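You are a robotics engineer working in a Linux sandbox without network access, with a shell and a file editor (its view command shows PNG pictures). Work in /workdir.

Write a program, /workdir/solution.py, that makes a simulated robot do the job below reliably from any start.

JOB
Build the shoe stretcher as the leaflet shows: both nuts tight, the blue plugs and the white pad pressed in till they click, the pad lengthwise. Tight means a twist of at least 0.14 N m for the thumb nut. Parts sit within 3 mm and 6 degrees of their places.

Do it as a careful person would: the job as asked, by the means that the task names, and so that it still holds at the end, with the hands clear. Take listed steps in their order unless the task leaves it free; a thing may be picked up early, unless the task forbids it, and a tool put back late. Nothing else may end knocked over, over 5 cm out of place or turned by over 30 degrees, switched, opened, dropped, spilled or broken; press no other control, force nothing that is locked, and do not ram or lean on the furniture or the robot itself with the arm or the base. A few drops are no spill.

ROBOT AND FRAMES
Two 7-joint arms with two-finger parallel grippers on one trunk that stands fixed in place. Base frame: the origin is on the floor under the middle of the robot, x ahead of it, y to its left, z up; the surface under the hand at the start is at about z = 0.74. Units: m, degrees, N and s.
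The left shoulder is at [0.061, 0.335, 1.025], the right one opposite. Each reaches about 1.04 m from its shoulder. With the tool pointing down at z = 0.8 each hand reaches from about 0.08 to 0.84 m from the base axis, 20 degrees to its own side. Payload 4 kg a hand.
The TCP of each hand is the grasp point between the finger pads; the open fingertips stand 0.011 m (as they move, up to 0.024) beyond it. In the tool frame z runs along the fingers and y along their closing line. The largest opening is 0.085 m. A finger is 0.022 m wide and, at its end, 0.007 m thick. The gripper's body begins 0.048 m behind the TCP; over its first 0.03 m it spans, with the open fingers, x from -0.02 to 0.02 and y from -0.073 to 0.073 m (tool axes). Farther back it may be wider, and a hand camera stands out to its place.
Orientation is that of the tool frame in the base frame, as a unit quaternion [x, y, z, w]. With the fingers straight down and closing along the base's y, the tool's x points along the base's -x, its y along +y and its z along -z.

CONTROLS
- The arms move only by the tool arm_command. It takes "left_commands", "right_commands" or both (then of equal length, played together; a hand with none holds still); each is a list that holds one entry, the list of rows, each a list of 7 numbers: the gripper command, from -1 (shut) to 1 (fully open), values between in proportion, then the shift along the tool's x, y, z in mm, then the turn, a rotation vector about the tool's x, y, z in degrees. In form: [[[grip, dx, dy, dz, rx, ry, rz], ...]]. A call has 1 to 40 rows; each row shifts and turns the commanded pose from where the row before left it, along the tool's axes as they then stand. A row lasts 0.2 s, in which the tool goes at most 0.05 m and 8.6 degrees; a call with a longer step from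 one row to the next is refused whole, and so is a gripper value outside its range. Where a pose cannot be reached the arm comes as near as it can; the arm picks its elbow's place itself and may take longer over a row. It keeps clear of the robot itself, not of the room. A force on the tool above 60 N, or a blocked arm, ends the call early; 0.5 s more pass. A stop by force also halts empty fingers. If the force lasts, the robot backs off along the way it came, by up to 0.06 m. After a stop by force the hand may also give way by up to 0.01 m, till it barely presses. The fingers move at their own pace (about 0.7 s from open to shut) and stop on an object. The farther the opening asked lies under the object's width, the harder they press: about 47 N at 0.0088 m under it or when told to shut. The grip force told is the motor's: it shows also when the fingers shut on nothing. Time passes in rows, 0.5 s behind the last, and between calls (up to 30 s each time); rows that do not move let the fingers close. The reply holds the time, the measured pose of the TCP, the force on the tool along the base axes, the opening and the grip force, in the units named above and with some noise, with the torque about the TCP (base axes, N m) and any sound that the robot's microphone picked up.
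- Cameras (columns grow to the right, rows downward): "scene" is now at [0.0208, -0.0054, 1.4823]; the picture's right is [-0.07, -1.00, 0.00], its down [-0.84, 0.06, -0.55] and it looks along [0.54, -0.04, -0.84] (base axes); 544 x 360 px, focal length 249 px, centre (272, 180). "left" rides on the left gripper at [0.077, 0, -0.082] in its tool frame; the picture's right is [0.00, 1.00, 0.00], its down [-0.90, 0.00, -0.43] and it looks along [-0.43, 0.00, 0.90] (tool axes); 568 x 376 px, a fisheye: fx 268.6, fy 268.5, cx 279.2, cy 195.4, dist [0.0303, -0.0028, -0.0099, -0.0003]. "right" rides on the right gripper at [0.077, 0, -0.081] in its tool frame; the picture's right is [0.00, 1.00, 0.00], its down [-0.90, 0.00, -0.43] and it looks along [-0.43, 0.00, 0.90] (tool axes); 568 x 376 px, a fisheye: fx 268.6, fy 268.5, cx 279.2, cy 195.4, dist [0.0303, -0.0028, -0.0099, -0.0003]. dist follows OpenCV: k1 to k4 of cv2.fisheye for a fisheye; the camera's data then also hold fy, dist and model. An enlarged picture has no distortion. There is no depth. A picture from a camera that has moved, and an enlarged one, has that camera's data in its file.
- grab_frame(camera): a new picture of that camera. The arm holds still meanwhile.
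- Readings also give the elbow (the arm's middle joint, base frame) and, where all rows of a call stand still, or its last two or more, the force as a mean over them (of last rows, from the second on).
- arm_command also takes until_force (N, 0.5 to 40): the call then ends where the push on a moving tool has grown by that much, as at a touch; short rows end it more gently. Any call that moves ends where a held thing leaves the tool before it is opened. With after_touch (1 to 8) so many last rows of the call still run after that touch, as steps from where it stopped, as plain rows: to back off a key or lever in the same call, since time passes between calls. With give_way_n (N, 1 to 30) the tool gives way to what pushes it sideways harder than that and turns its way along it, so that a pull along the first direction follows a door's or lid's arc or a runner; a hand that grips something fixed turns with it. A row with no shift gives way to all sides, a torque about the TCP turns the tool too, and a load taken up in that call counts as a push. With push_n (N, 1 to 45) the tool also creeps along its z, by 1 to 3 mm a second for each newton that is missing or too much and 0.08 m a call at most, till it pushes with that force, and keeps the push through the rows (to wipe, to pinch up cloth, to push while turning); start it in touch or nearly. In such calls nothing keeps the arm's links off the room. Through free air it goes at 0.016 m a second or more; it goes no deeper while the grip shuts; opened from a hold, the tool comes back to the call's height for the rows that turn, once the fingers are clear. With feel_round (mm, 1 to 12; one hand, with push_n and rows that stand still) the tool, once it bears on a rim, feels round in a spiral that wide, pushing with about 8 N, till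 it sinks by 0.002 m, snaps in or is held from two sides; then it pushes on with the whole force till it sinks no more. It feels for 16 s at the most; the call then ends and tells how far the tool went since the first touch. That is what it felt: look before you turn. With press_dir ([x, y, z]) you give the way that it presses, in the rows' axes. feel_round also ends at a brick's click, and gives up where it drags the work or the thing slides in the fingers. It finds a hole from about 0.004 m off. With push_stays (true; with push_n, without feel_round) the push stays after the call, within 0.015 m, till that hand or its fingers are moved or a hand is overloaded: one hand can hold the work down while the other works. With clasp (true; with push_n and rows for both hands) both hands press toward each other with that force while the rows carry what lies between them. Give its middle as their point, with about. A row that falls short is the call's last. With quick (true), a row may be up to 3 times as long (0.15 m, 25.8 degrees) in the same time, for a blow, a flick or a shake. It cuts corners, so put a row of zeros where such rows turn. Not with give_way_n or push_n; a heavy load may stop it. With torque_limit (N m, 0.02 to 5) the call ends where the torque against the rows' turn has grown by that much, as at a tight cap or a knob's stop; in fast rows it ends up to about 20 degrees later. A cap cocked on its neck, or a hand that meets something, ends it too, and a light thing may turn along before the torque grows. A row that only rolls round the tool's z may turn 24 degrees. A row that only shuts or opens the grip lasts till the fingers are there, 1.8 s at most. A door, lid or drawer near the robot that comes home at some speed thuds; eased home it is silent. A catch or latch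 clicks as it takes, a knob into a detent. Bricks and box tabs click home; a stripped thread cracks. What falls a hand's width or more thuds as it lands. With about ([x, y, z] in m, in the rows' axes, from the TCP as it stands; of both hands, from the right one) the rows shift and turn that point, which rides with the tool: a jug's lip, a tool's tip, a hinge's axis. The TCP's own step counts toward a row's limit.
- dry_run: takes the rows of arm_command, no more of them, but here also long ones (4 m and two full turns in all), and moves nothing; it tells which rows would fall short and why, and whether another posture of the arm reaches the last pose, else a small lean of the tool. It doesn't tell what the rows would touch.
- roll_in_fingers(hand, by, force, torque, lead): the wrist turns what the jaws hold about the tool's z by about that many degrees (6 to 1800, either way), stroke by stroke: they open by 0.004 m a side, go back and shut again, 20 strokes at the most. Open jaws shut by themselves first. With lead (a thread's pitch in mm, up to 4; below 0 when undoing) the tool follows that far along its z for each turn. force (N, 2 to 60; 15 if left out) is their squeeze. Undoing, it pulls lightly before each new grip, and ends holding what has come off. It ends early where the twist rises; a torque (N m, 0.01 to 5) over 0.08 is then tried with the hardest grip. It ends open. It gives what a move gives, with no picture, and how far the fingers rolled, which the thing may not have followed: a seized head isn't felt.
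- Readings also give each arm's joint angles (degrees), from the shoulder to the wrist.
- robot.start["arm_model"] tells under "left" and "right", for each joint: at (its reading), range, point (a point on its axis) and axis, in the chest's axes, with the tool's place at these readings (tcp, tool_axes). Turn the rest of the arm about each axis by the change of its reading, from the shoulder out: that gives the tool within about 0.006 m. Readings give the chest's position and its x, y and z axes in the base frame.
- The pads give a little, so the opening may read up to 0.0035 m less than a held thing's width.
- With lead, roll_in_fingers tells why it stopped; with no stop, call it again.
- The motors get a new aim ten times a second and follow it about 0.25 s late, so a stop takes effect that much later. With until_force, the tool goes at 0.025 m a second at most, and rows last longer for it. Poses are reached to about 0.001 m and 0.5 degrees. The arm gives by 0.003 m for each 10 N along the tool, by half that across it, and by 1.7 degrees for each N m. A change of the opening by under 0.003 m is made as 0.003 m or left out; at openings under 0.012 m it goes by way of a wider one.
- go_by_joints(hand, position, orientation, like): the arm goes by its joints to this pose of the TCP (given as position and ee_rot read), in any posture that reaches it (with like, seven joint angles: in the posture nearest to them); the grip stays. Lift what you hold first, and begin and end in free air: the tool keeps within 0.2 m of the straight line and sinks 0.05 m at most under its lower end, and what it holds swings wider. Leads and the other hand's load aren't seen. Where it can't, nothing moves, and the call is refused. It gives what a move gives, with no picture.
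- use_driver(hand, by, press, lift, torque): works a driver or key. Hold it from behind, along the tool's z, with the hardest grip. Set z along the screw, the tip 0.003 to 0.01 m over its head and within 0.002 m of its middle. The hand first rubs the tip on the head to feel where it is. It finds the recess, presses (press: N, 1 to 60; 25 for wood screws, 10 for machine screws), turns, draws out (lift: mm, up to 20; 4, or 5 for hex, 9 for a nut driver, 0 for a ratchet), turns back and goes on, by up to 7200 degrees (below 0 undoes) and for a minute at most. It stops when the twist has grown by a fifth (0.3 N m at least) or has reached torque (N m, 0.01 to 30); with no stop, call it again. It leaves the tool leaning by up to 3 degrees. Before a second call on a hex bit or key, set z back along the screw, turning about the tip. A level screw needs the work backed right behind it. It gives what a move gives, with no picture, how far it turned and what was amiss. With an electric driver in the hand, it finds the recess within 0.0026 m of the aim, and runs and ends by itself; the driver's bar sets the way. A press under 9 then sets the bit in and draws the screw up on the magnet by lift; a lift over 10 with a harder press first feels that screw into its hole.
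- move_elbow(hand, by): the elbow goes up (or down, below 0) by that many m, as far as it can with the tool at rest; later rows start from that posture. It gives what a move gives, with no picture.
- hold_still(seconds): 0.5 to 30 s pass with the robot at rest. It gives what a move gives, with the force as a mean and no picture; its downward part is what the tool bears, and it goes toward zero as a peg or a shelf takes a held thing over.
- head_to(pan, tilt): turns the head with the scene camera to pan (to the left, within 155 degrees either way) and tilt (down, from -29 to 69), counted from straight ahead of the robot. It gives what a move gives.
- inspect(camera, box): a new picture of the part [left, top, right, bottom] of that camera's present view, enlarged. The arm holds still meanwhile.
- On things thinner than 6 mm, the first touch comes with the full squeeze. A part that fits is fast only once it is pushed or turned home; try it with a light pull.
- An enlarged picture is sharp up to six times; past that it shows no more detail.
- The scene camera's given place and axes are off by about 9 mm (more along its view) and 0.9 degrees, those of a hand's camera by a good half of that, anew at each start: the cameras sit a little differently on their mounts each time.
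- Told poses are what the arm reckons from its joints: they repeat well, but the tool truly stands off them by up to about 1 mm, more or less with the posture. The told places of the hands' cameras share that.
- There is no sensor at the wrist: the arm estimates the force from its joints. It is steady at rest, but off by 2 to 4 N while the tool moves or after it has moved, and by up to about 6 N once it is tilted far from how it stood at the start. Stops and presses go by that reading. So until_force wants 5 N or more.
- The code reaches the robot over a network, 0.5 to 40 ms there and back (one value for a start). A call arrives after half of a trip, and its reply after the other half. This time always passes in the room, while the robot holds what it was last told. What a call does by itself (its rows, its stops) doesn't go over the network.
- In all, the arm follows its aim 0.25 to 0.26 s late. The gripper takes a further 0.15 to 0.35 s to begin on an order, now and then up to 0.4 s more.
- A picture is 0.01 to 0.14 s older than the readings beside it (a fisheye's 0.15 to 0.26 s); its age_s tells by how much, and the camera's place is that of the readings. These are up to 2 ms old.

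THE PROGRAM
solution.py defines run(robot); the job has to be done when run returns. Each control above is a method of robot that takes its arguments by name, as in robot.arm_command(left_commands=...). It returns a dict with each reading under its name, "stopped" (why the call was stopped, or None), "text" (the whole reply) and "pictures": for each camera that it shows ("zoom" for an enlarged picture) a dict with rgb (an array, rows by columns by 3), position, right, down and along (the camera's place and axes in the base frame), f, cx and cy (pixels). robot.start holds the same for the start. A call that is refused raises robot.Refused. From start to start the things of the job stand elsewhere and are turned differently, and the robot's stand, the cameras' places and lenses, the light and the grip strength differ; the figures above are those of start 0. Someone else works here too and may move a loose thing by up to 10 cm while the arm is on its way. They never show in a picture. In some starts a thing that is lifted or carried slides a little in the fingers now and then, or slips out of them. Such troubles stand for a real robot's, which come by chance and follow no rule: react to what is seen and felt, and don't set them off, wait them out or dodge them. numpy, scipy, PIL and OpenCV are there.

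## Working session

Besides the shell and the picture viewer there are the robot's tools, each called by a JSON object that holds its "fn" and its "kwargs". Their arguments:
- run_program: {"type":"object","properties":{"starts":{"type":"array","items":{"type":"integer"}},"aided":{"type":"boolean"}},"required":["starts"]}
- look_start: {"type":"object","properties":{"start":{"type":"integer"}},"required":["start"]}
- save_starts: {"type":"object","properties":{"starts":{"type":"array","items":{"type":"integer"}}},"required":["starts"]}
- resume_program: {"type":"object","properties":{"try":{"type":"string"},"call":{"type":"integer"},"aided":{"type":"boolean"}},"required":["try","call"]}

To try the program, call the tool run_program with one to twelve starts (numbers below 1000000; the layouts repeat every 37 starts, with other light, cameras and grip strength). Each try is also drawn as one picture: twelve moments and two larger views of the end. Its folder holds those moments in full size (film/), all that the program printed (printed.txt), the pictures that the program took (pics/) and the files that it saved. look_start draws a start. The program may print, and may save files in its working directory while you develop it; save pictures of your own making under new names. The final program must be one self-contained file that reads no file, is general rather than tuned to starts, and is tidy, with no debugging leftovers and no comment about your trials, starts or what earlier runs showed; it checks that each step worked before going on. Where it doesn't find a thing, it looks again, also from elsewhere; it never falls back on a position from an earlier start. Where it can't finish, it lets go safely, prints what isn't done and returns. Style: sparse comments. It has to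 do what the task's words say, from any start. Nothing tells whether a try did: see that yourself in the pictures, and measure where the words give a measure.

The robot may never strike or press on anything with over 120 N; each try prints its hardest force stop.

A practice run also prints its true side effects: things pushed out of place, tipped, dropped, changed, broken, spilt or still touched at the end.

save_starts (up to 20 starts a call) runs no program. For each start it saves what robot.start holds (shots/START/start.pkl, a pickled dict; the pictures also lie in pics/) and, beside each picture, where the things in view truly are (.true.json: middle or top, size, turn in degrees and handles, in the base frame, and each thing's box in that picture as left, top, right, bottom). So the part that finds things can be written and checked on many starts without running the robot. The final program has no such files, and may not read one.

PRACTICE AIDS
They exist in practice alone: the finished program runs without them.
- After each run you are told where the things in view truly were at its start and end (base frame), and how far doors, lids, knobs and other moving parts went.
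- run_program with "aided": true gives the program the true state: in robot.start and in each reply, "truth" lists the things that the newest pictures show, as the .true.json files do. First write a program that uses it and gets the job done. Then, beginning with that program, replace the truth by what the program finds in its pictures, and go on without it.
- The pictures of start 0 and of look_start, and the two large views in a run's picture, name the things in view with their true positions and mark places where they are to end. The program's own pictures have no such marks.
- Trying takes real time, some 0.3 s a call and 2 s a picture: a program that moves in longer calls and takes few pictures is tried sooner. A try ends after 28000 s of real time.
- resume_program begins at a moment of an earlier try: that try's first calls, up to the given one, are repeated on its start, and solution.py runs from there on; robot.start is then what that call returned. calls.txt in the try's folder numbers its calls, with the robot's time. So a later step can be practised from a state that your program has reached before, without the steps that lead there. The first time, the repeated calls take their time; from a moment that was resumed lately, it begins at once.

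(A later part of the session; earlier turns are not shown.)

```bash
cd /workdir && cat src/e_world.py src/f_hand.py
```

```text
# ---------------------------------------------------------------- what lies where

KIT = {SPINDLE: 1, BAR: 1, RACK: 1, LEFT_TOE: 1, RIGHT_TOE: 1, HEEL: 1, PLATE: 1, CRADLE: 1, PAD: 1, NUT: 2, SPACER: 2, PLUG: 3}
FIXTURES = (RACK, CRADLE, REST, LEAFLET)
LYING = (15, 15, 0.1, 0.02, 0.02, 15)


def colour_masks(view):
    warm, blue, red, light = (view.tone(name, 1) for name in ("warm", "blue", "red", "light"))
    cool = warm < np.percentile(warm, 45)
    warm, blue, red, light = (tone - np.median(tone[cool]) for tone in (warm, blue, red, light))
    return {"table": (abs(warm) < 0.1) & (abs(red) < 0.08), "any": warm > 0.11, "wood": warm > 0.4, "red": red > 0.6,
            "black": (warm > 0.08) & (light < -0.25), "blue": blue > 0.3}


def cover(view, bodies, margin=1):
    """The pixels covered by convex bodies, each given by its corners."""
    mask = np.zeros(view.rgb.shape[:2], np.uint8)
    for corners in bodies:
        if ((corners - view.eye) @ view.camera[:3, 2]).max() > 0:
            cv2.fillConvexPoly(mask, cv2.convexHull(view.project(corners).round().astype(np.int32)), 1)
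    return cv2.dilate(mask, np.ones((2 * margin + 1,) * 2)) > 0


def silhouette(shape, T, view):
    """The pixels that a shape's main solids cover, and their area were the picture boundless."""
    bodies = [apply(T, solid.corners) for solid in shape.solids[:2]]
    return cover(view, bodies, 0), sum(ConvexHull(view.project(corners)).volume for corners in bodies)


def blobs(mask):
    count, labels = cv2.connectedComponents(cv2.morphologyEx(mask.astype(np.uint8), cv2.MORPH_OPEN, np.ones((3, 3))))
    sizes = np.bincount(labels.ravel())
    return [np.argwhere(labels == k)[:, ::-1] for k in range(1, count) if sizes[k] > 40]


def in_sight(shape, T, view, screens=()):
    """The part of a shape's outline that this view can show."""
    shown = sum(view.holds(view.project(apply(T, edges[:, 0]))).sum() for _, edges in outline_of(shape, screens)(view, T))
    return shown / max(sum(len(edges) for _, edges in shape.edges(apply(inv(T), view.eye))), 1)


def outline_of_work(parts, screens=()):
    """The joint outline of fitted parts, in the bar's frame."""
    def outline(view, T):
        posed = [Thing(part.shape, T @ part.seat) for part in parts]
        return [(tone, edges @ part.seat[:3, :3].T + np.outer(X, part.seat[:3, 3])) for part, thing in zip(parts, posed)
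                for tone, edges in outline_of(part.shape, [*screens, *(set(posed) - {thing})], part.shape.small)(view, thing.pose)]
    return outline


def turned(T, centre, axis, angles):
    return [nudged(T, np.append([0, 0, 0], axis * degrees), centre) for degrees in angles]


def best_fit(outline, views, poses, offsets, blur, slack, tries=3, pivot=None):
    """Sweep each pose over the offsets, then refine the most promising."""
    scores = np.array([sweep(outline, views, T, offsets, blur) for T in poses])
    starts = [shift(*offsets[scores[k].argmax()]) @ poses[k] for k in np.argsort(-scores.max(1))[:tries]]
    reaches = 2.5 * blur, 1.5 * blur, blur, 0.7, 0.5
    return max((refine(outline, views, T, slack, reaches, pivot) for T in starts), key=lambda fit: fit[1])


class World:
    def __init__(self):
        self.things, self.last_seen = [], []
        self.table = None

    def all(self, shape):
        return [thing for thing in self.things if thing.shape is shape]

    def others(self, *left_out):
        return [thing for thing in self.things if thing not in left_out]

    def missing(self):
        return [shape for shape, count in KIT.items() if len(self.all(shape)) < count]

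    def loose(self, shape):
        return [thing for thing in self.all(shape) if thing.seat is None]

    @property
    def work(self):
        """The bar and the parts fitted to it."""
        return [thing for thing in self.things if thing.seat is not None]

    def on_seat(self, seat):
        return next((thing for thing in self.things if thing.seat is seat), None)

    def forget(self, thing):
        self.last_seen.append(np.append(thing.centre[:2], TABLE))
        if thing in self.things and thing.seat is None:
            self.things.remove(thing)

    def put_work(self, T):
        for thing in self.work:
            thing.pose = T @ thing.seat

    def inside_table(self, points):
        return -(points[..., :2] @ self.table.equations[:, :2].T + self.table.equations[:, 2]).max(-1)

    def find_table(self, views):
        patches = [view.on_plane(max(found, key=len)[::7], TABLE)[:, :2]
                   for view in views if (found := blobs(ndimage.binary_erosion(colour_masks(view)["table"], iterations=2)))]
        self.table = ConvexHull(np.concatenate(patches))

    def find_leaflet(self, views):
        poses = [shift(850, 0, TABLE) @ turn(Z, yaw) for yaw in range(-42, 43, 3)]
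        offsets = grid(range(-160, 200, 8), range(-400, 400, 12), [0])
        T, share = best_fit(outline_of(LEAFLET), [view for view in views if view.eye[0] > 600], poses, offsets, 6, LYING)
        if share > 0.5:
            self.things.append(Thing(LEAFLET, T))

    def unexplained(self, shape, view):
        """The pixels in which a new thing of this shape could show, and those of them that have its colour."""
        top = np.array([(*self.table.points[k], TABLE) for k in self.table.vertices])
        bodies = [apply(thing.pose, solid.corners) for thing in self.things for solid in thing.shape.solids
                  if shape.colour in ("any", "wood") or thing.shape in (shape, LEAFLET)]
        bodies += [apply(view.tool, grid(*box.T)) for box in gripper_boxes(view.width)[:FINGER_BOXES]]
        room = cover(view, [top], 0) & ~cover(view, bodies, 2)
        return room, room & colour_masks(view)[shape.colour]

    def patches(self, shape, views):
        """Unexplained patches of about the shape's size, the likeliest first, each from two views at most."""
        found = []
        for view in views:
            for pixels in blobs(self.unexplained(shape, view)[1]):
                place = view.on_plane(pixels.mean(0), TABLE + 10) - 10 * Z
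                ratio = len(pixels) / silhouette(shape, shift(*place) @ shape.rests[0], view)[1]
                if 0.3 < ratio < 8:
                    found.append((abs(np.log(ratio / 1.15)) + angle(view.eye - place, Z) / 100, place, view, pixels))
        kept = []
        for _, place, view, pixels in sorted(found, key=lambda patch: patch[0]):
            if sum(np.linalg.norm(place - other[0]) < 20 for other in kept) < 2:
                kept.append((place, view, pixels))
        return kept[:10]

    def explain(self, shape, rest, view, pixels, views):
        """The pose in which a shape lying in this way fits a patch best, and how well."""
        lever = np.linalg.norm(shape.corners - shape.anchor, axis=1).max()
        blur = np.clip(lever / 12, 1.5, 4)
        spots = view.on_plane(pixels, TABLE + apply(rest, shape.anchor)[2]) * [1, 1, 0]
        middle = spots.mean(0)
        offsets = np.unique(((spots - middle) / blur).round(), axis=0) * blur
        offsets = offsets[np.argsort(np.linalg.norm(offsets, axis=1))[:500]]
        span = 360 / len(shape.spins) if abs(rest[2, 2]) > 0.9 else 360
        poses = [shift(*middle + Z * TABLE) @ turn(Z, yaw) @ rest for yaw in np.arange(0, span, np.degrees(2 * blur / lever))]
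        T, share = best_fit(outline_of(shape), [view], poses, offsets, blur, LYING)
        if share < 0.3 or in_sight(shape, T, view) < 0.7:
            return T, 0.0
        T = self.settle(shape, T, view, views)
        room, mask = self.unexplained(shape, view)
        seen, share = refine(outline_of(shape, self.things), [view], T, LYING, (3, 3))
        inside, area = silhouette(shape, seen, view)
        around = ndimage.binary_dilation(inside, iterations=5) & ~ndimage.binary_dilation(inside, iterations=2)
        fill = (inside & mask).sum() / max((inside & room).sum(), 0.5 * area) - 0.7 * (around & mask).sum() / max(around.sum(), 1)
        return T, fill * share

    def settle(self, shape, T, view, views):
        """Find from several views whether a thing lies on the table or on top of something."""
        outline = outline_of(shape, self.things)
        ray = view.eye - apply(T, shape.anchor)
        views = [other for other in views if in_sight(shape, T, other) > 0.5]
        flat = refine(outline, views, T, LYING)
        raised = best_fit(outline, views, [T], np.outer(np.arange(0, 56, 2), ray / ray[2]), 2, (15, 15, 5, 0.02, 0.02, 15))
        return raised[0] if raised[0][2, 3] > T[2, 3] + 3 and raised[1] > flat[1] + 0.15 else flat[0]

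    def discover(self, views):
        """Look for the things that are not known: first the clear cases, then those that may have tumbled."""
        for thorough, enough in ((False, 0.75), (True, 0.5)):
            for shape in self.missing():
                fits = (self.explain(shape, rest, view, pixels, views) + (rest is shape.rests[0],)
                        for _, view, pixels in self.patches(shape, views) for rest in shape.rests[:None if thorough else 1])
                for T, score, _ in sorted(fits, key=lambda fit: -fit[1] - 0.1 * fit[2]) if thorough else fits:
                    if score > enough and all(np.linalg.norm(apply(T, shape.centre) - thing.centre) > 12 for thing in self.things):
                        self.add(shape, T)
                    if shape not in self.missing():
                        break

    def add(self, shape, T):
        self.things.append(Thing(shape, T))
        if shape is SPINDLE and abs(T[2, 3] - TABLE - 20) < 3 and not self.all(REST):
            self.things.append(Thing(REST, T @ shift(0, 0, -20)))

    def confirm(self, thing, views):
        """Measure a loose thing near where it is thought to lie; forget it if it is not there."""
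        lying = min(thing.shape.rests, key=lambda rest: angle(rest[2, :3], thing.pose[2, :3]) + abs(TABLE + rest[2, 3] - thing.pose[2, 3]))
        T, centre = thing.pose, thing.centre
        if angle(lying[2, :3], T[2, :3]) < 12 and abs(TABLE + apply(lying, thing.shape.centre)[2] - centre[2]) < 2.5:
            T = nudged(T, np.append([0, 0, 0], rotvec(swing(T[:3, :3] @ lying[2, :3], Z))), centre)
            T[2, 3] = TABLE + lying[2, 3]
        yaws = np.arange(-3, 4) * min(100 / thing.shape.radius, 10) if thing.shape not in (SPACER, NUT) else [0]
        T, share = best_fit(outline_of(thing.shape, self.others(thing)), views, turned(T, centre, Z, yaws),
                            grid(range(-7, 8), range(-7, 8), [0]) * 1.5, 1.2, LYING, 2, centre)
        dbg('confirm',thing.shape.name,views[0].n,delta(thing.pose,T,centre),round(share,2))
        if share > 0.55:
            thing.pose = T
        else:
            self.forget(thing)
        return share > 0.55

    def find_work(self, views):
        """Find the stretcher again after it may have been moved."""
        bar, spread = self.all(BAR)[0], range(-120, 121, 4)
        T, share = best_fit(outline_of_work(self.work, self.others(*self.work)), views, turned(bar.pose, bar.centre, Z, range(-45, 46, 3)),
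                            grid(spread, spread, [0]), 3, LYING)
        dbg('find_work',views[0].n,delta(bar.pose,T),round(share,2))
        if share > 0.45:
            self.put_work(T)
        return share > 0.45

    def update(self, views):
        if self.work and (seen := [view for view in views if in_sight(BAR, self.all(BAR)[0].pose, view) > 0.6]):
            self.find_work(seen)
        for thing in self.others(*self.work):
            seen = [view for view in views if in_sight(thing.shape, thing.pose, view, self.others(thing)) > 0.7]
            if seen and thing.shape not in FIXTURES:
                self.confirm(thing, seen)
        self.discover(views)


# ---------------------------------------------------------------- moving a hand

def lean_and_yaw(hand, T, roll):
    """Split an orientation into a lean from straight down and a yaw, unwound to suit wrist roll angle `roll`."""
    lean = swing(-Z, T[:3, 2])
    yaw = heading((inv(lean) @ T)[:3, 0])
    expected = heading(T[:3, 3] - WRIST * T[:3, 2] - shoulder(hand)) - SIDE[hand] * roll
    return rotvec(lean), expected + wrap(yaw - expected)


def between(A, B, step_mm, step_deg):
    far, turned = gap(A, B)
    count = int(max(far / step_mm, turned / step_deg)) + 1
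    spin = rotvec(inv(A) @ B)
    return [shift(*(B[:3, 3] - A[:3, 3]) * t) @ A @ turn(spin, t) for t in np.arange(1, count + 1) / count]


class Hand:
    def __init__(self, robot, name):
        self.robot, self.name, self.reply = robot, name, robot.start
        self.opening, self.load, self.hold, self.snapped = OPEN, None, None, False
        self.home = pointing_down([520, 480 * SIDE[name], TABLE + 210], 0)
        picture = robot.start["pictures"][name]
        self.lens = picture["f"], np.array([picture["cx"], picture["cy"]]), np.array(np.shape(picture["rgb"])[1::-1])
        camera = self.told_camera(picture)
        tool = camera @ inv(CAMERA_AXES)
        tool[:3, 3] = self.reading("position") * 1000
        self.told_mount = self.mount = inv(tool) @ camera

    @staticmethod
    def told_camera(picture):
        along = unit(picture["along"])
        return frame(np.array(picture["position"]) * 1000, unit(np.cross(along, picture["right"])), along)

    def reading(self, what):
        return np.array(self.reply[f"{self.name}_{what}"], float)

    @property
    def pose(self):
        T = shift(*self.reading("position") * 1000)
        T[:3, :3] = Rotation.from_quat(self.reading("ee_rot")).as_matrix()
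        return T

    @property
    def level(self):
        return self.pose[2, 3]

    @property
    def width(self):
        return float(self.reading("width")) * 1000

    def call(self, control, **arguments):
        """Use a control, keeping track of the load; returns why the arm stopped, or None."""
        self.reply = getattr(self.robot, control)(**arguments)
        stopped = self.reply["stopped"]
        self.snapped |= any(line.startswith("heard") and "snap" in line for line in self.reply["text"].splitlines())
        heard(self,control)
        if self.load:
            self.load.pose = self.pose @ self.hold
            if "left the tool" in (stopped or "") or self.width < max(self.opening + 0.7, 1.5):
                lost, self.load = self.load, None
                raise Trouble(f"the {lost.shape.name} slipped out of the fingers", lost)
        return stopped

    def follow(self, poses, settle=0, **options):
        """Play the poses as rows, then `settle` rows that stand still."""
        grip = float(np.clip(self.opening / 42.5 - 1, -1, 1))
        steps = [inv(A) @ B for A, B in itertools.pairwise([self.pose, *poses])] + [np.eye(4)] * settle
        rows = [[grip, *S[:3, 3].round(5).tolist(), *rotvec(S).round(5).tolist()] for S in steps]
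        for first in range(0, len(rows), 40):
            if stopped := self.call("arm_command", **{f"{self.name}_commands": [rows[first:first + 40]]}, **options):
                return stopped
        return None

    def move(self, goal, step=30.0, settle=0, **options):
        return self.follow(between(self.pose, goal, step, 8.0), settle, **options)

    def close_in(self, goal):
        """Go to goal along the tool in short moves, which average out the arm's play."""
        for count, back in enumerate((6, 4, 2, 0), 1):
            T = goal @ shift(0, 0, -back)
            self.move(T @ shift(*(inv(T) @ self.pose)[:2, 3] * (1 - 1 / count)), 8, 1)

    def rise(self, by, step=15.0, settle=0, **options):
        return self.move(shift(0, 0, by) @ self.pose, step, settle, **options)

    def spiral(self, radius, turns, depth):
        """Sink in shrinking circles, which draws a pin that has play in a hole to its middle."""
        count = 10 * turns
        left = 1 - np.arange(1, count + 1) / count
        self.follow([shift(*spot * part, depth * (part - 1)) @ self.pose for spot, part in zip(np.tile(circle(radius, 10), (turns, 1)), left)])

    def feel_for_hole(self):
        """Press lightly and go round in growing circles; tells whether the load sank."""
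        level = self.level
        for radius, press in ((0.7, 1.3), (1.1, 0.2), (1.5, 0), (1.9, 0), (2.4, 0)):
            ring, T = circle(radius, 10), shift(0, 0, -press) @ self.pose
            self.follow([shift(x, y) @ T for x, y in (*ring, *ring[:2])] + turned(T, self.load.pose[:3, 3], Z * radius, (1, 1, -1, -1, 0)))
            dbg('   feel',radius,round(self.pose[2,3]-level,1),self.reading('force'))
            if self.level < level - 0.9:
                return True
        return False

    def lower(self, level):
        """Lower the load past rims and shoulders; tells whether the tool got down to this level."""
        for _ in range(4):
            self.rise(level - 1.5 - self.level, 2.5, 1, until_force=7)
            dbg('  lowered',round(self.pose[2,3]-level,1),self.reading('force'),sounds(self))
            if self.level < level + 1.8 or not self.feel_for_hole():
                break
        return self.level < level + 1.8

    def press(self, *forces):
        """Push with each force in turn till something snaps; tells whether it did."""
        for force in forces:
            if not self.snapped:
                self.follow([], 7, push_n=force)
                dbg('  press',force,round(self.level,1),self.reading('force'),sounds(self))
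        return self.snapped

    def set_opening(self, opening, settle=1):
        self.opening = opening
        self.follow([], settle)

    def grasp(self, thing, aim, hold, width):
        hold = shift(*(inv(self.pose) @ aim)[:3, 3] * [1, 0, 1]) @ hold
        self.set_opening(max(width - 9, 0), 2)
        if abs(self.width - width) > 3.5 or self.width < 1.5:
            raise Trouble(f"the fingers missed the {thing.shape.name}", thing)
        self.load, self.hold = thing, hold

    def release(self, room):
        self.load = None
        self.set_opening(min(self.width + room, OPEN), 2)

    def repose(self, goal):
        self.call("go_by_joints", hand=self.name, position=(goal[:3, 3] / 1000).tolist(),
                  orientation=Rotation.from_matrix(goal[:3, :3]).as_quat().tolist(), like=best_posture(self.name, goal).tolist())

    def roll(self, by, torque):
        stopped = self.call("roll_in_fingers", hand=self.name, by=by, torque=torque, lead=1.0)
        self.opening = self.width
        return stopped

    def arc(self, start, goal, step=35.0):
        """Poses from start to goal that turn the way the wrist joint allows."""
        lean0, yaw0 = lean_and_yaw(self.name, start, self.reading("joint angles")[6])
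        lean1, yaw1 = lean_and_yaw(self.name, goal, best_posture(self.name, goal)[6])
        count = int(max(gap(start, goal)[0] / step, (np.linalg.norm(lean1 - lean0) + abs(yaw1 - yaw0)) / 8)) + 1
        return [shift(*(start[:3, 3] * (1 - t) + goal[:3, 3] * t)) @ turn(lean0 * (1 - t) + lean1 * t)
                @ pointing_down([0, 0, 0], yaw0 * (1 - t) + yaw1 * t) for t in np.arange(1, count + 1) / count]

    def shoot(self, target, radius):
        """An enlarged picture of the ball of this radius around target."""
        f, middle, size = self.lens
        c = apply(inv(self.pose @ self.mount), target)
        centre = middle + f * np.radians(angle(c, Z)) * unit(c[:2])
        half = max(f * np.arctan(radius / np.linalg.norm(c)), 30)
        centre = np.clip(centre, np.minimum(half, size / 2), np.maximum(size - half, size / 2))
        box = [int(v) for v in (*np.maximum(centre - half, 0), *np.minimum(centre + half, size))]
        picture = self.robot.inspect(camera=self.name, box=box)["pictures"]["zoom"]
        tool = self.told_camera(picture) @ inv(self.told_mount)
        return View(picture, tool @ self.mount, tool, OPEN if self.width > 84 else self.width)

    def find_mount(self):
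        """Measure where the camera truly sits from how it sees the fingers."""
        self.set_opening(OPEN, 2)
        views = [self.shoot(apply(self.pose, [0, y, -6]), 27) for y in (-46, 46)]
        self.set_opening(30, 3)
        views.append(self.shoot(apply(self.pose, [0, 0, 4]), 36))
        self.set_opening(OPEN)
        for view in views:
            view.camera = self.mount
        offsets = grid(range(-14, 15, 2), range(-14, 15, 2), range(-27, 28, 3)) @ self.mount[:3, :3].T
        ranked = offsets[np.argsort(-sweep(finger_outline, views, np.eye(4), offsets, 0.8))[:6]]
        T, share = max((refine(finger_outline, views, shift(*offset), (9, 9, 9, 2, 2, 2), (2, 1, 0.6, 0.3, 0.3))
                        for offset in ranked), key=lambda fit: fit[1])
        if share > 0.7:
            self.mount = inv(T) @ self.mount
        return share > 0.7
```

```bash
cd /workdir && cat src/g_plan.py
```

```text
# ---------------------------------------------------------------- planning

# A grip, in the part's frame: the point between the pads, the closing line, the width, and how far the tips reach past the point.
Grip = collections.namedtuple("Grip", "point axis width depth")
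Grasp = collections.namedtuple("Grasp", "cost hand thing pose hold width ready")
Step = collections.namedtuple("Step", "shape seat entry")

# The grip by which a part is fitted, from above.
FITTING_GRIP = {BAR: Grip((STUD_X, 0, 42), Y, 54, 20), SPINDLE: Grip((-25, 0, 0), Y, 8, 8), HEEL: Grip((2, 0, 27), Y, 55.7, 10),
                LEFT_TOE: Grip((58, 3.5, 17), Y, 39, 3), RIGHT_TOE: Grip((58, -3.5, 17), Y, 39, 3),
                SPACER: Grip((0, 0, 6.5), Y, 16, 5.5), PLATE: Grip((0, 0, 4.3), X, 22, 3.7), NUT: Grip((0, 0, 9), Y, 21.5, 7),
                PLUG: Grip((0, 0, 6), Y, 16, 4.5), PAD: Grip((0, 0, 6), X, 34, 4.5)}

# Plugs and the pad lie so that one hand must take them by these grips and pass them to the other.
PASSING_GRIPS = {PLUG: [Grip((0, 0, -12), Y, 5, 6)], PAD: [Grip((0, 0, 3), Y, 19, 7)]}

# These serve only to carry a part to a better place.
SPARE_GRIPS = {SPINDLE: [Grip((x, 0, 0), Y, 8, 6) for x in (-55, 10, 45)], HEEL: [Grip((-2.5, 0, 27), X, 58, 10), Grip((0, 0, 23), Z, 46, 5)],
               LEFT_TOE: [Grip((56, 3.5, 17), Z, 34, 5)], RIGHT_TOE: [Grip((56, -3.5, 17), Z, 34, 5)],
               PLATE: [Grip((0, 0, 4.3), Y, 70, 3.7)], PLUG: [Grip((0, 0, 4), Y, 16, 6), Grip((0, 0, 2), Z, 22, 6)],
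               PAD: [Grip((0, 0, 4), X, 34, 5)]}

# The leaflet's steps: where each part sits on the bar, and how far above that it first meets its pins.
TOE_SEATS = {side: shift(STUD_X, STUD_Y * side, DECK) for side in (1, -1)}
STEPS = ([Step(SPINDLE, shift(-15.5, 0, 15), 14), Step(HEEL, shift(-75, 0, DECK), 24)]
         + [Step(shape, TOE_SEATS[side], STUD_TOP - DECK) for shape, side in ((LEFT_TOE, 1), (RIGHT_TOE, -1))]
         + [Step(SPACER, shift(STUD_X, STUD_Y * side, 38), 24) for side in (1, -1)] + [Step(PLATE, shift(STUD_X, 0, 46), 16)]
         + [Step(NUT, shift(STUD_X, STUD_Y * side, 51), 11) for side in (1, -1)]
         + [Step(shape, TOE_SEATS[side] @ shift(*SOCKETS[side][k], 34), 9)
            for shape, side, k in ((PLUG, 1, 0), (PLUG, 1, 1), (PLUG, -1, 1), (PAD, -1, 0))])
FOOTPRINT = np.concatenate([grid(range(-190, 50, 30), (-25, 25), [0]), grid(range(50, 211, 32), (-45, 0, 45), [0])])

# Where a hand can keep the work from turning: the place on the bar, the way outward, and the opening.
STEADYING_PLACES = (((-72, 0, 28), -1, 61), ((192, 0, 20), 1, 76))

BOX_MARGINS = np.array([0] * 6 + [3] * 6 + [4, 8, 8, 12, 12])


def box_gaps(T, width, points):
    """How far the points stay from each box of a hand at pose T."""
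    boxes, points = gripper_boxes(width), apply(inv(T), points)
    points = points[(abs(points - [30, 0, -150]) < [125, 130, 230]).all(1)]
    outside = np.maximum(np.maximum(boxes[:, None, 0] - points, points - boxes[:, None, 1]), 0)
    return np.sqrt(np.square(outside).sum(2).min(1, initial=50.0 ** 2))


def hand_cloud(T, width):
    return apply(T, np.concatenate([grid(*(np.linspace(a, b, int((b - a) / (5 if high[2] > -40 else 12)) + 2) for a, b in zip(low, high)))
                                    for low, high in gripper_boxes(width)]))


class Obstacles:
    def __init__(self, world, left_out=(), extra=()):
        self.world = world
        self.points = np.concatenate([np.zeros((1, 3)), *(thing.cloud for thing in world.others(*left_out)), *extra])

    def tree(self):
        return cKDTree(self.points)

    def clearance(self, T, width):
        corners = apply(T, np.array([grid(*box.T) for box in gripper_boxes(width)]))
        gaps = box_gaps(T, width, self.points)
        gaps[2:] = np.minimum(gaps[2:], 3 * (corners[2:, :, 2].min(1) - TABLE - BOX_MARGINS[2:] / 2))
        return min((gaps - BOX_MARGINS).min(), corners[..., 1].min() - self.world.table.min_bound[1] + 40)

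    def load_clearance(self, shape, T):
        return self.tree.query(apply(T, shape.cloud[::3]), distance_upper_bound=50)[0].min()


def floor_room(world, left_out):
    """A function that tells how far points on the table are from all things and from where the stretcher will stand."""
    points = [thing.cloud for thing in world.others(*left_out)]
    points += [apply(bar.pose, FOOTPRINT) for bar in world.all(BAR) if bar.seat is not None]
    tree = cKDTree(np.unique((np.concatenate(points)[:, :2] / 5).round(), axis=0) * 5)
    return lambda spots: np.minimum(tree.query(spots[..., :2])[0], world.inside_table(spots) - 45)


def tool_on(grip, down, aside=0.0, depth=None):
    """The tool's pose in the part's frame for a grip made along `down`."""
    return frame(grip.point, grip.axis, down) @ shift(aside, 0, (depth or grip.depth) - fingertip(grip.width))


def fitting_hold(shape):
    return inv(tool_on(FITTING_GRIP[shape], -Z))


def reach_down(grip, height, lean):
    """How far aside and how deep a leaning finger can cover a point at this height, or None."""
    sin, cos = abs(np.sin(np.radians(lean))), np.cos(np.radians(lean))
    for edge in (11, 8, 6, 4):
        depth = min(grip.depth, (height - edge * sin) / cos)
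        if depth >= min(0.8 * grip.depth, 0.45 * edge):
            return -np.sign(lean) * (11 - edge), depth
    return None


def grasps(hands, thing):
    """All reachable grasps of a lying thing; `ready` ones need no setting down on the way."""
    shape, floor = thing.shape, max(thing.corners[:, 2].min(), TABLE - 0.5)
    grips = [(grip, True, (1, -1)) for grip in PASSING_GRIPS.get(shape, [])] + [(grip, False, (1, -1)) for grip in SPARE_GRIPS.get(shape, [])]
    if shape not in PASSING_GRIPS or thing.pose[2, 2] > 0.9:
        grips += [(FITTING_GRIP[shape], thing.pose[2, 2] > 0.9, [1]), (FITTING_GRIP[shape], False, [-1] * (len(shape.spins) == 1))]
    for (grip, ready, signs), spin in itertools.product(grips, shape.spins):
        pose = thing.pose @ turn(Z, spin)
        up = pose[2, :3]
        if abs(up @ grip.axis) > 0.25 or (spin and grip.axis[2]):
            continue
        for sign, lean, tilt in itertools.product(signs, (0, 10, -10, 20, -20, 30, -30, 40, -40, 48, -48), (0, 5, -5, 10, -10, 15, -15)):
            slope = abs(np.sin(np.radians(tilt))) + abs(up @ grip.axis)
            place = reach_down(grip, apply(pose, grip.point)[2] - floor - 0.5 - slope * (grip.width + 12), lean)
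            if place:
                down = apply(turn(grip.axis * sign, -lean), unit(grip.axis * (up @ grip.axis) - up))
                tool = tool_on(grip._replace(axis=grip.axis * sign), down, *place)
                T = pose @ turned(tool, np.array(grip.point), tool[:3, 0], [tilt])[0]
                for hand in hands:
                    cost = max(strain(hand.name, T), strain(hand.name, shift(0, 0, 110) @ T)) + abs(lean) / 8 + abs(tilt) / 1.5
                    if cost < np.inf:
                        yield Grasp(cost, hand, thing, T, inv(turn(Z, spin) @ tool), grip.width, ready and lean == 0)


def approach_room(obstacles, grasp):
    """The best spare opening for a grasp, and what the tightness of the place costs."""
    for room, tightness in ((14, 0), (9, 2), (5, 6)):
        opening = min(grasp.width + room, OPEN)
        if min(obstacles.clearance(grasp.pose @ shift(0, 0, -back), opening) - back / 15 for back in (0, 25, 50)) > room / 4:
            return room, tightness
    return 0, np.inf


def cheapest(options, extra_cost, limit=400):
    """The option with the least first item plus extra cost, which is only worked out where it can matter."""
    best, lowest = None, np.inf
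    for option in sorted(options, key=lambda option: option[0])[:limit]:
        if option[0] >= lowest:
            break
        cost = option[0] + extra_cost(option)
        if cost < lowest:
            best, lowest = option, cost
    return best


def stretch(hand, points):
    """A rough cost for working with the tool pointing down over these points."""
    span = np.linalg.norm((points - shoulder(hand))[..., :2], axis=-1)
    return np.where((span < 695) & (span > 290), (np.maximum(span - 600, 0) / 60) ** 2, np.inf)


def flat_poses(xs, ys, yaws):
    spins = np.array([turn(Z, yaw) for yaw in yaws])
    return (np.array([shift(*spot) for spot in grid(xs, ys, [TABLE])])[:, None] @ spins).reshape(-1, 4, 4)


def apply_all(poses, points):
    return np.einsum("nij,kj->nki", poses[:, :3, :3], points) + poses[:, None, :3, 3]


def building_sites(world, bar):
    """Poses for the bar with room for the whole stretcher in reach of both hands, the best first."""
    poses = np.concatenate([[bar.pose], flat_poses(range(330, 660, 15), range(-250, 251, 25), range(0, 360, 10))])
    room = floor_room(world, [bar])(apply_all(poses, FOOTPRINT)).min(1)
    cost = np.where(room > 8, (np.maximum(60 - room, 0) / 12) ** 2, np.inf)
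    cost += np.linalg.norm(poses[:, :3, 3] - bar.centre, axis=1) / 300 - poses[:, :3, 0] @ bar.pose[:3, 0]
    cost += 12 * poses[:, 0, 0] ** 2
    cost[0] -= 4
    for step in STEPS:
        spots = apply_all(poses, [apply(step.seat, FITTING_GRIP[step.shape].point)])[:, 0]
        side = sum(thing.centre[1] for thing in world.all(step.shape)) * (-1 if step.shape in PASSING_GRIPS else 1)
        cost += np.minimum(*(stretch(hand, spots) + 4 * (side * SIDE[hand] < 0) for hand in HANDS))
    return [poses[k] for k in np.argsort(cost)[:12] if cost[k] < np.inf]


def next_rest(thing, hold):
    """The most usual way of lying that a turn about the closing line gives a part so held: its rank and its spin."""
    shape = thing.shape
    options = [(rank, angle(up, thing.pose[2, :3]), spin) for rank, rest in enumerate(shape.rests) for spin in shape.spins
               for up in [(rest @ turn(Z, spin))[2, :3]] if abs(up @ hold[1, :3]) < 0.35 and (rank or shape is not SPINDLE)]
    rank, _, spin = min(options, key=lambda option: (option[1] > 100, option), default=(-1, 0, 0))
    return rank, spin


def resting_places(world, thing, hands, rank, spin):
    """Free places for a part where one of these hands can take it from above, the best first."""
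    poses = flat_poses(range(360, 700, 30), range(-510, 511, 30), range(0, 360, 30)) @ thing.shape.rests[rank] @ turn(Z, spin)
    box = grid(*zip(thing.shape.corners.min(0), thing.shape.centre, thing.shape.corners.max(0)))
    room = floor_room(world, [thing])(apply_all(poses, box[::2])).min(1)
    centres = apply_all(poses, [thing.shape.centre])[:, 0]
    cost = np.where(room > 20, (np.maximum(65 - room, 0) / 15) ** 2, np.inf) + np.linalg.norm(centres - thing.centre, axis=1) / 150
    cost += np.min([stretch(hand.name, centres) for hand in hands], 0) - np.einsum("nij,ij->n", poses[:, :3, :3], thing.pose[:3, :3]) / 10
    return [poses[k] for k in np.argsort(cost)[:100] if cost[k] < np.inf]


def steadying_pose(world, helpers, seat):
    """Which hand can stand astride an end of the work while the nut on this seat is turned, its pose and its opening."""
    bar, options = world.all(BAR)[0].pose, []
    for helper, (point, outward, opening), lean in itertools.product(helpers, STEADYING_PLACES, (20, 28, 36)):
        T = bar @ frame(point, -Y * outward, apply(turn(Y, lean * outward), -Z)) @ shift(0, 0, 4 - fingertip(opening))
        crossing = -(T[1, 3] - (bar @ seat)[1, 3]) * SIDE[helper.name]
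        cost = max(strain(helper.name, T), strain(helper.name, shift(0, 0, 70) @ T)) + crossing / 30 + abs(lean - 28) / 8
        if crossing < 30:
            options.append((cost + 6 * helpers.index(helper), helper, T, opening))
    obstacles = Obstacles(world, world.work)
    best = cheapest(options, lambda option: 0 if obstacles.clearance(*option[2:]) > 4 else np.inf)
    if not best:
        raise Trouble("the stretcher cannot be steadied")
    return best[1:]


def meeting(world, giver, taker):
    """Tool poses for passing the giver's load to the taker's fitting grip, and the part's turn about its axis in that grip."""
    shape, side = giver.load.shape, SIDE[giver.name]
    spots = grid(range(400, 581, 30), range(-180, 181, 30), [TABLE])
    room = np.minimum(floor_room(world, [giver.load])(spots), 90)
    spot = spots[np.argmax(room - np.linalg.norm(spots - [470, 0, TABLE], axis=1) / 4)]
    obstacles, options = Obstacles(world, [giver.load]), []
    for spin in shape.spins:
        across = giver.hold @ turn(Z, spin) @ inv(fitting_hold(shape))
        gaps = box_gaps(across, FITTING_GRIP[shape].width + 12, hand_cloud(np.eye(4), giver.width)) - BOX_MARGINS
        if gaps[2:].min() < 3 or gaps[:2].min() < 0.5:
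            continue
        for height, lean, bearing, roll in itertools.product((90, 150), (0, 25, 45, 65, 90), (0, -25, 25), range(0, 360, 45)):
            T = turn(Z, bearing) @ turn(X, -side * lean) @ pointing_down([0, 0, 0], roll)
            T = shift(*spot + height * Z - apply(T @ giver.hold, shape.centre)) @ T
            U = T @ across
            if U[2, 2] < 0.2 and U[1, 2] * side > 0.3 and min(T[2, 0], U[2, 0]) > -0.75:
                cost = strain(giver.name, T) + strain(taker.name, U) + height / 50 - 2 * U[2, 0]
                options.append((cost, T, U, spin))

    def unfit(option):
        poses = [(hand, T @ shift(0, 0, back)) for hand, T in zip((giver, taker), option[1:3]) for back in (0, -70)]
        return 0 if all(strain(hand.name, T) < 12 and obstacles.clearance(T, 60) > 15 for hand, T in poses) else np.inf

    best = cheapest(options, unfit)
    if not best:
        raise Trouble(f"the {shape.name} cannot be passed on")
    return best[1:]


def route(hand, goal, obstacles):
    """Poses that take the hand and its load to goal, no higher than needed."""
    start, options = hand.pose, []
    width = max(hand.width, hand.opening)

    def clearance(T):
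        return min(obstacles.clearance(T, width), obstacles.load_clearance(hand.load.shape, T @ hand.hold) if hand.load else np.inf)

    for pull, height in itertools.product((0, 90, 200), (65, 95, 125, 165, 230, 340)):
        ends = [shift(*unit((shoulder(hand.name) - T[:3, 3]) * [1, 0.3, 0]) * pull * (T[0, 3] > 600)) @ T for T in (start, goal)]
        A, B = (shift(0, 0, max(TABLE + height - T[2, 3], 0)) @ T for T in ends)
        if strain(hand.name, B) == np.inf:
            continue
        up, over, down = between(start, A, 30, 8), hand.arc(A, B), between(B, goal, 30, 8)
        if max(strain(hand.name, T) for T in over[:-1] or over) == np.inf:
            continue
        worst = min(clearance(T) + max(0, 16 - min(gap(T, start)[0], gap(T, goal)[0]) / 3) for T in over)
        worst = min([worst] + [clearance(T) + 14 for T in up + down])
        options.append((worst, up + [A] * (len(up) > 1) + over + [B] * (len(down) > 1) + down))
        if worst > 16:
            break
    worst, poses = max(options, key=lambda option: option[0], default=(0, None))
    if worst < 5:
        raise Trouble(f"the {hand.name} hand has no free way")
    return poses
```

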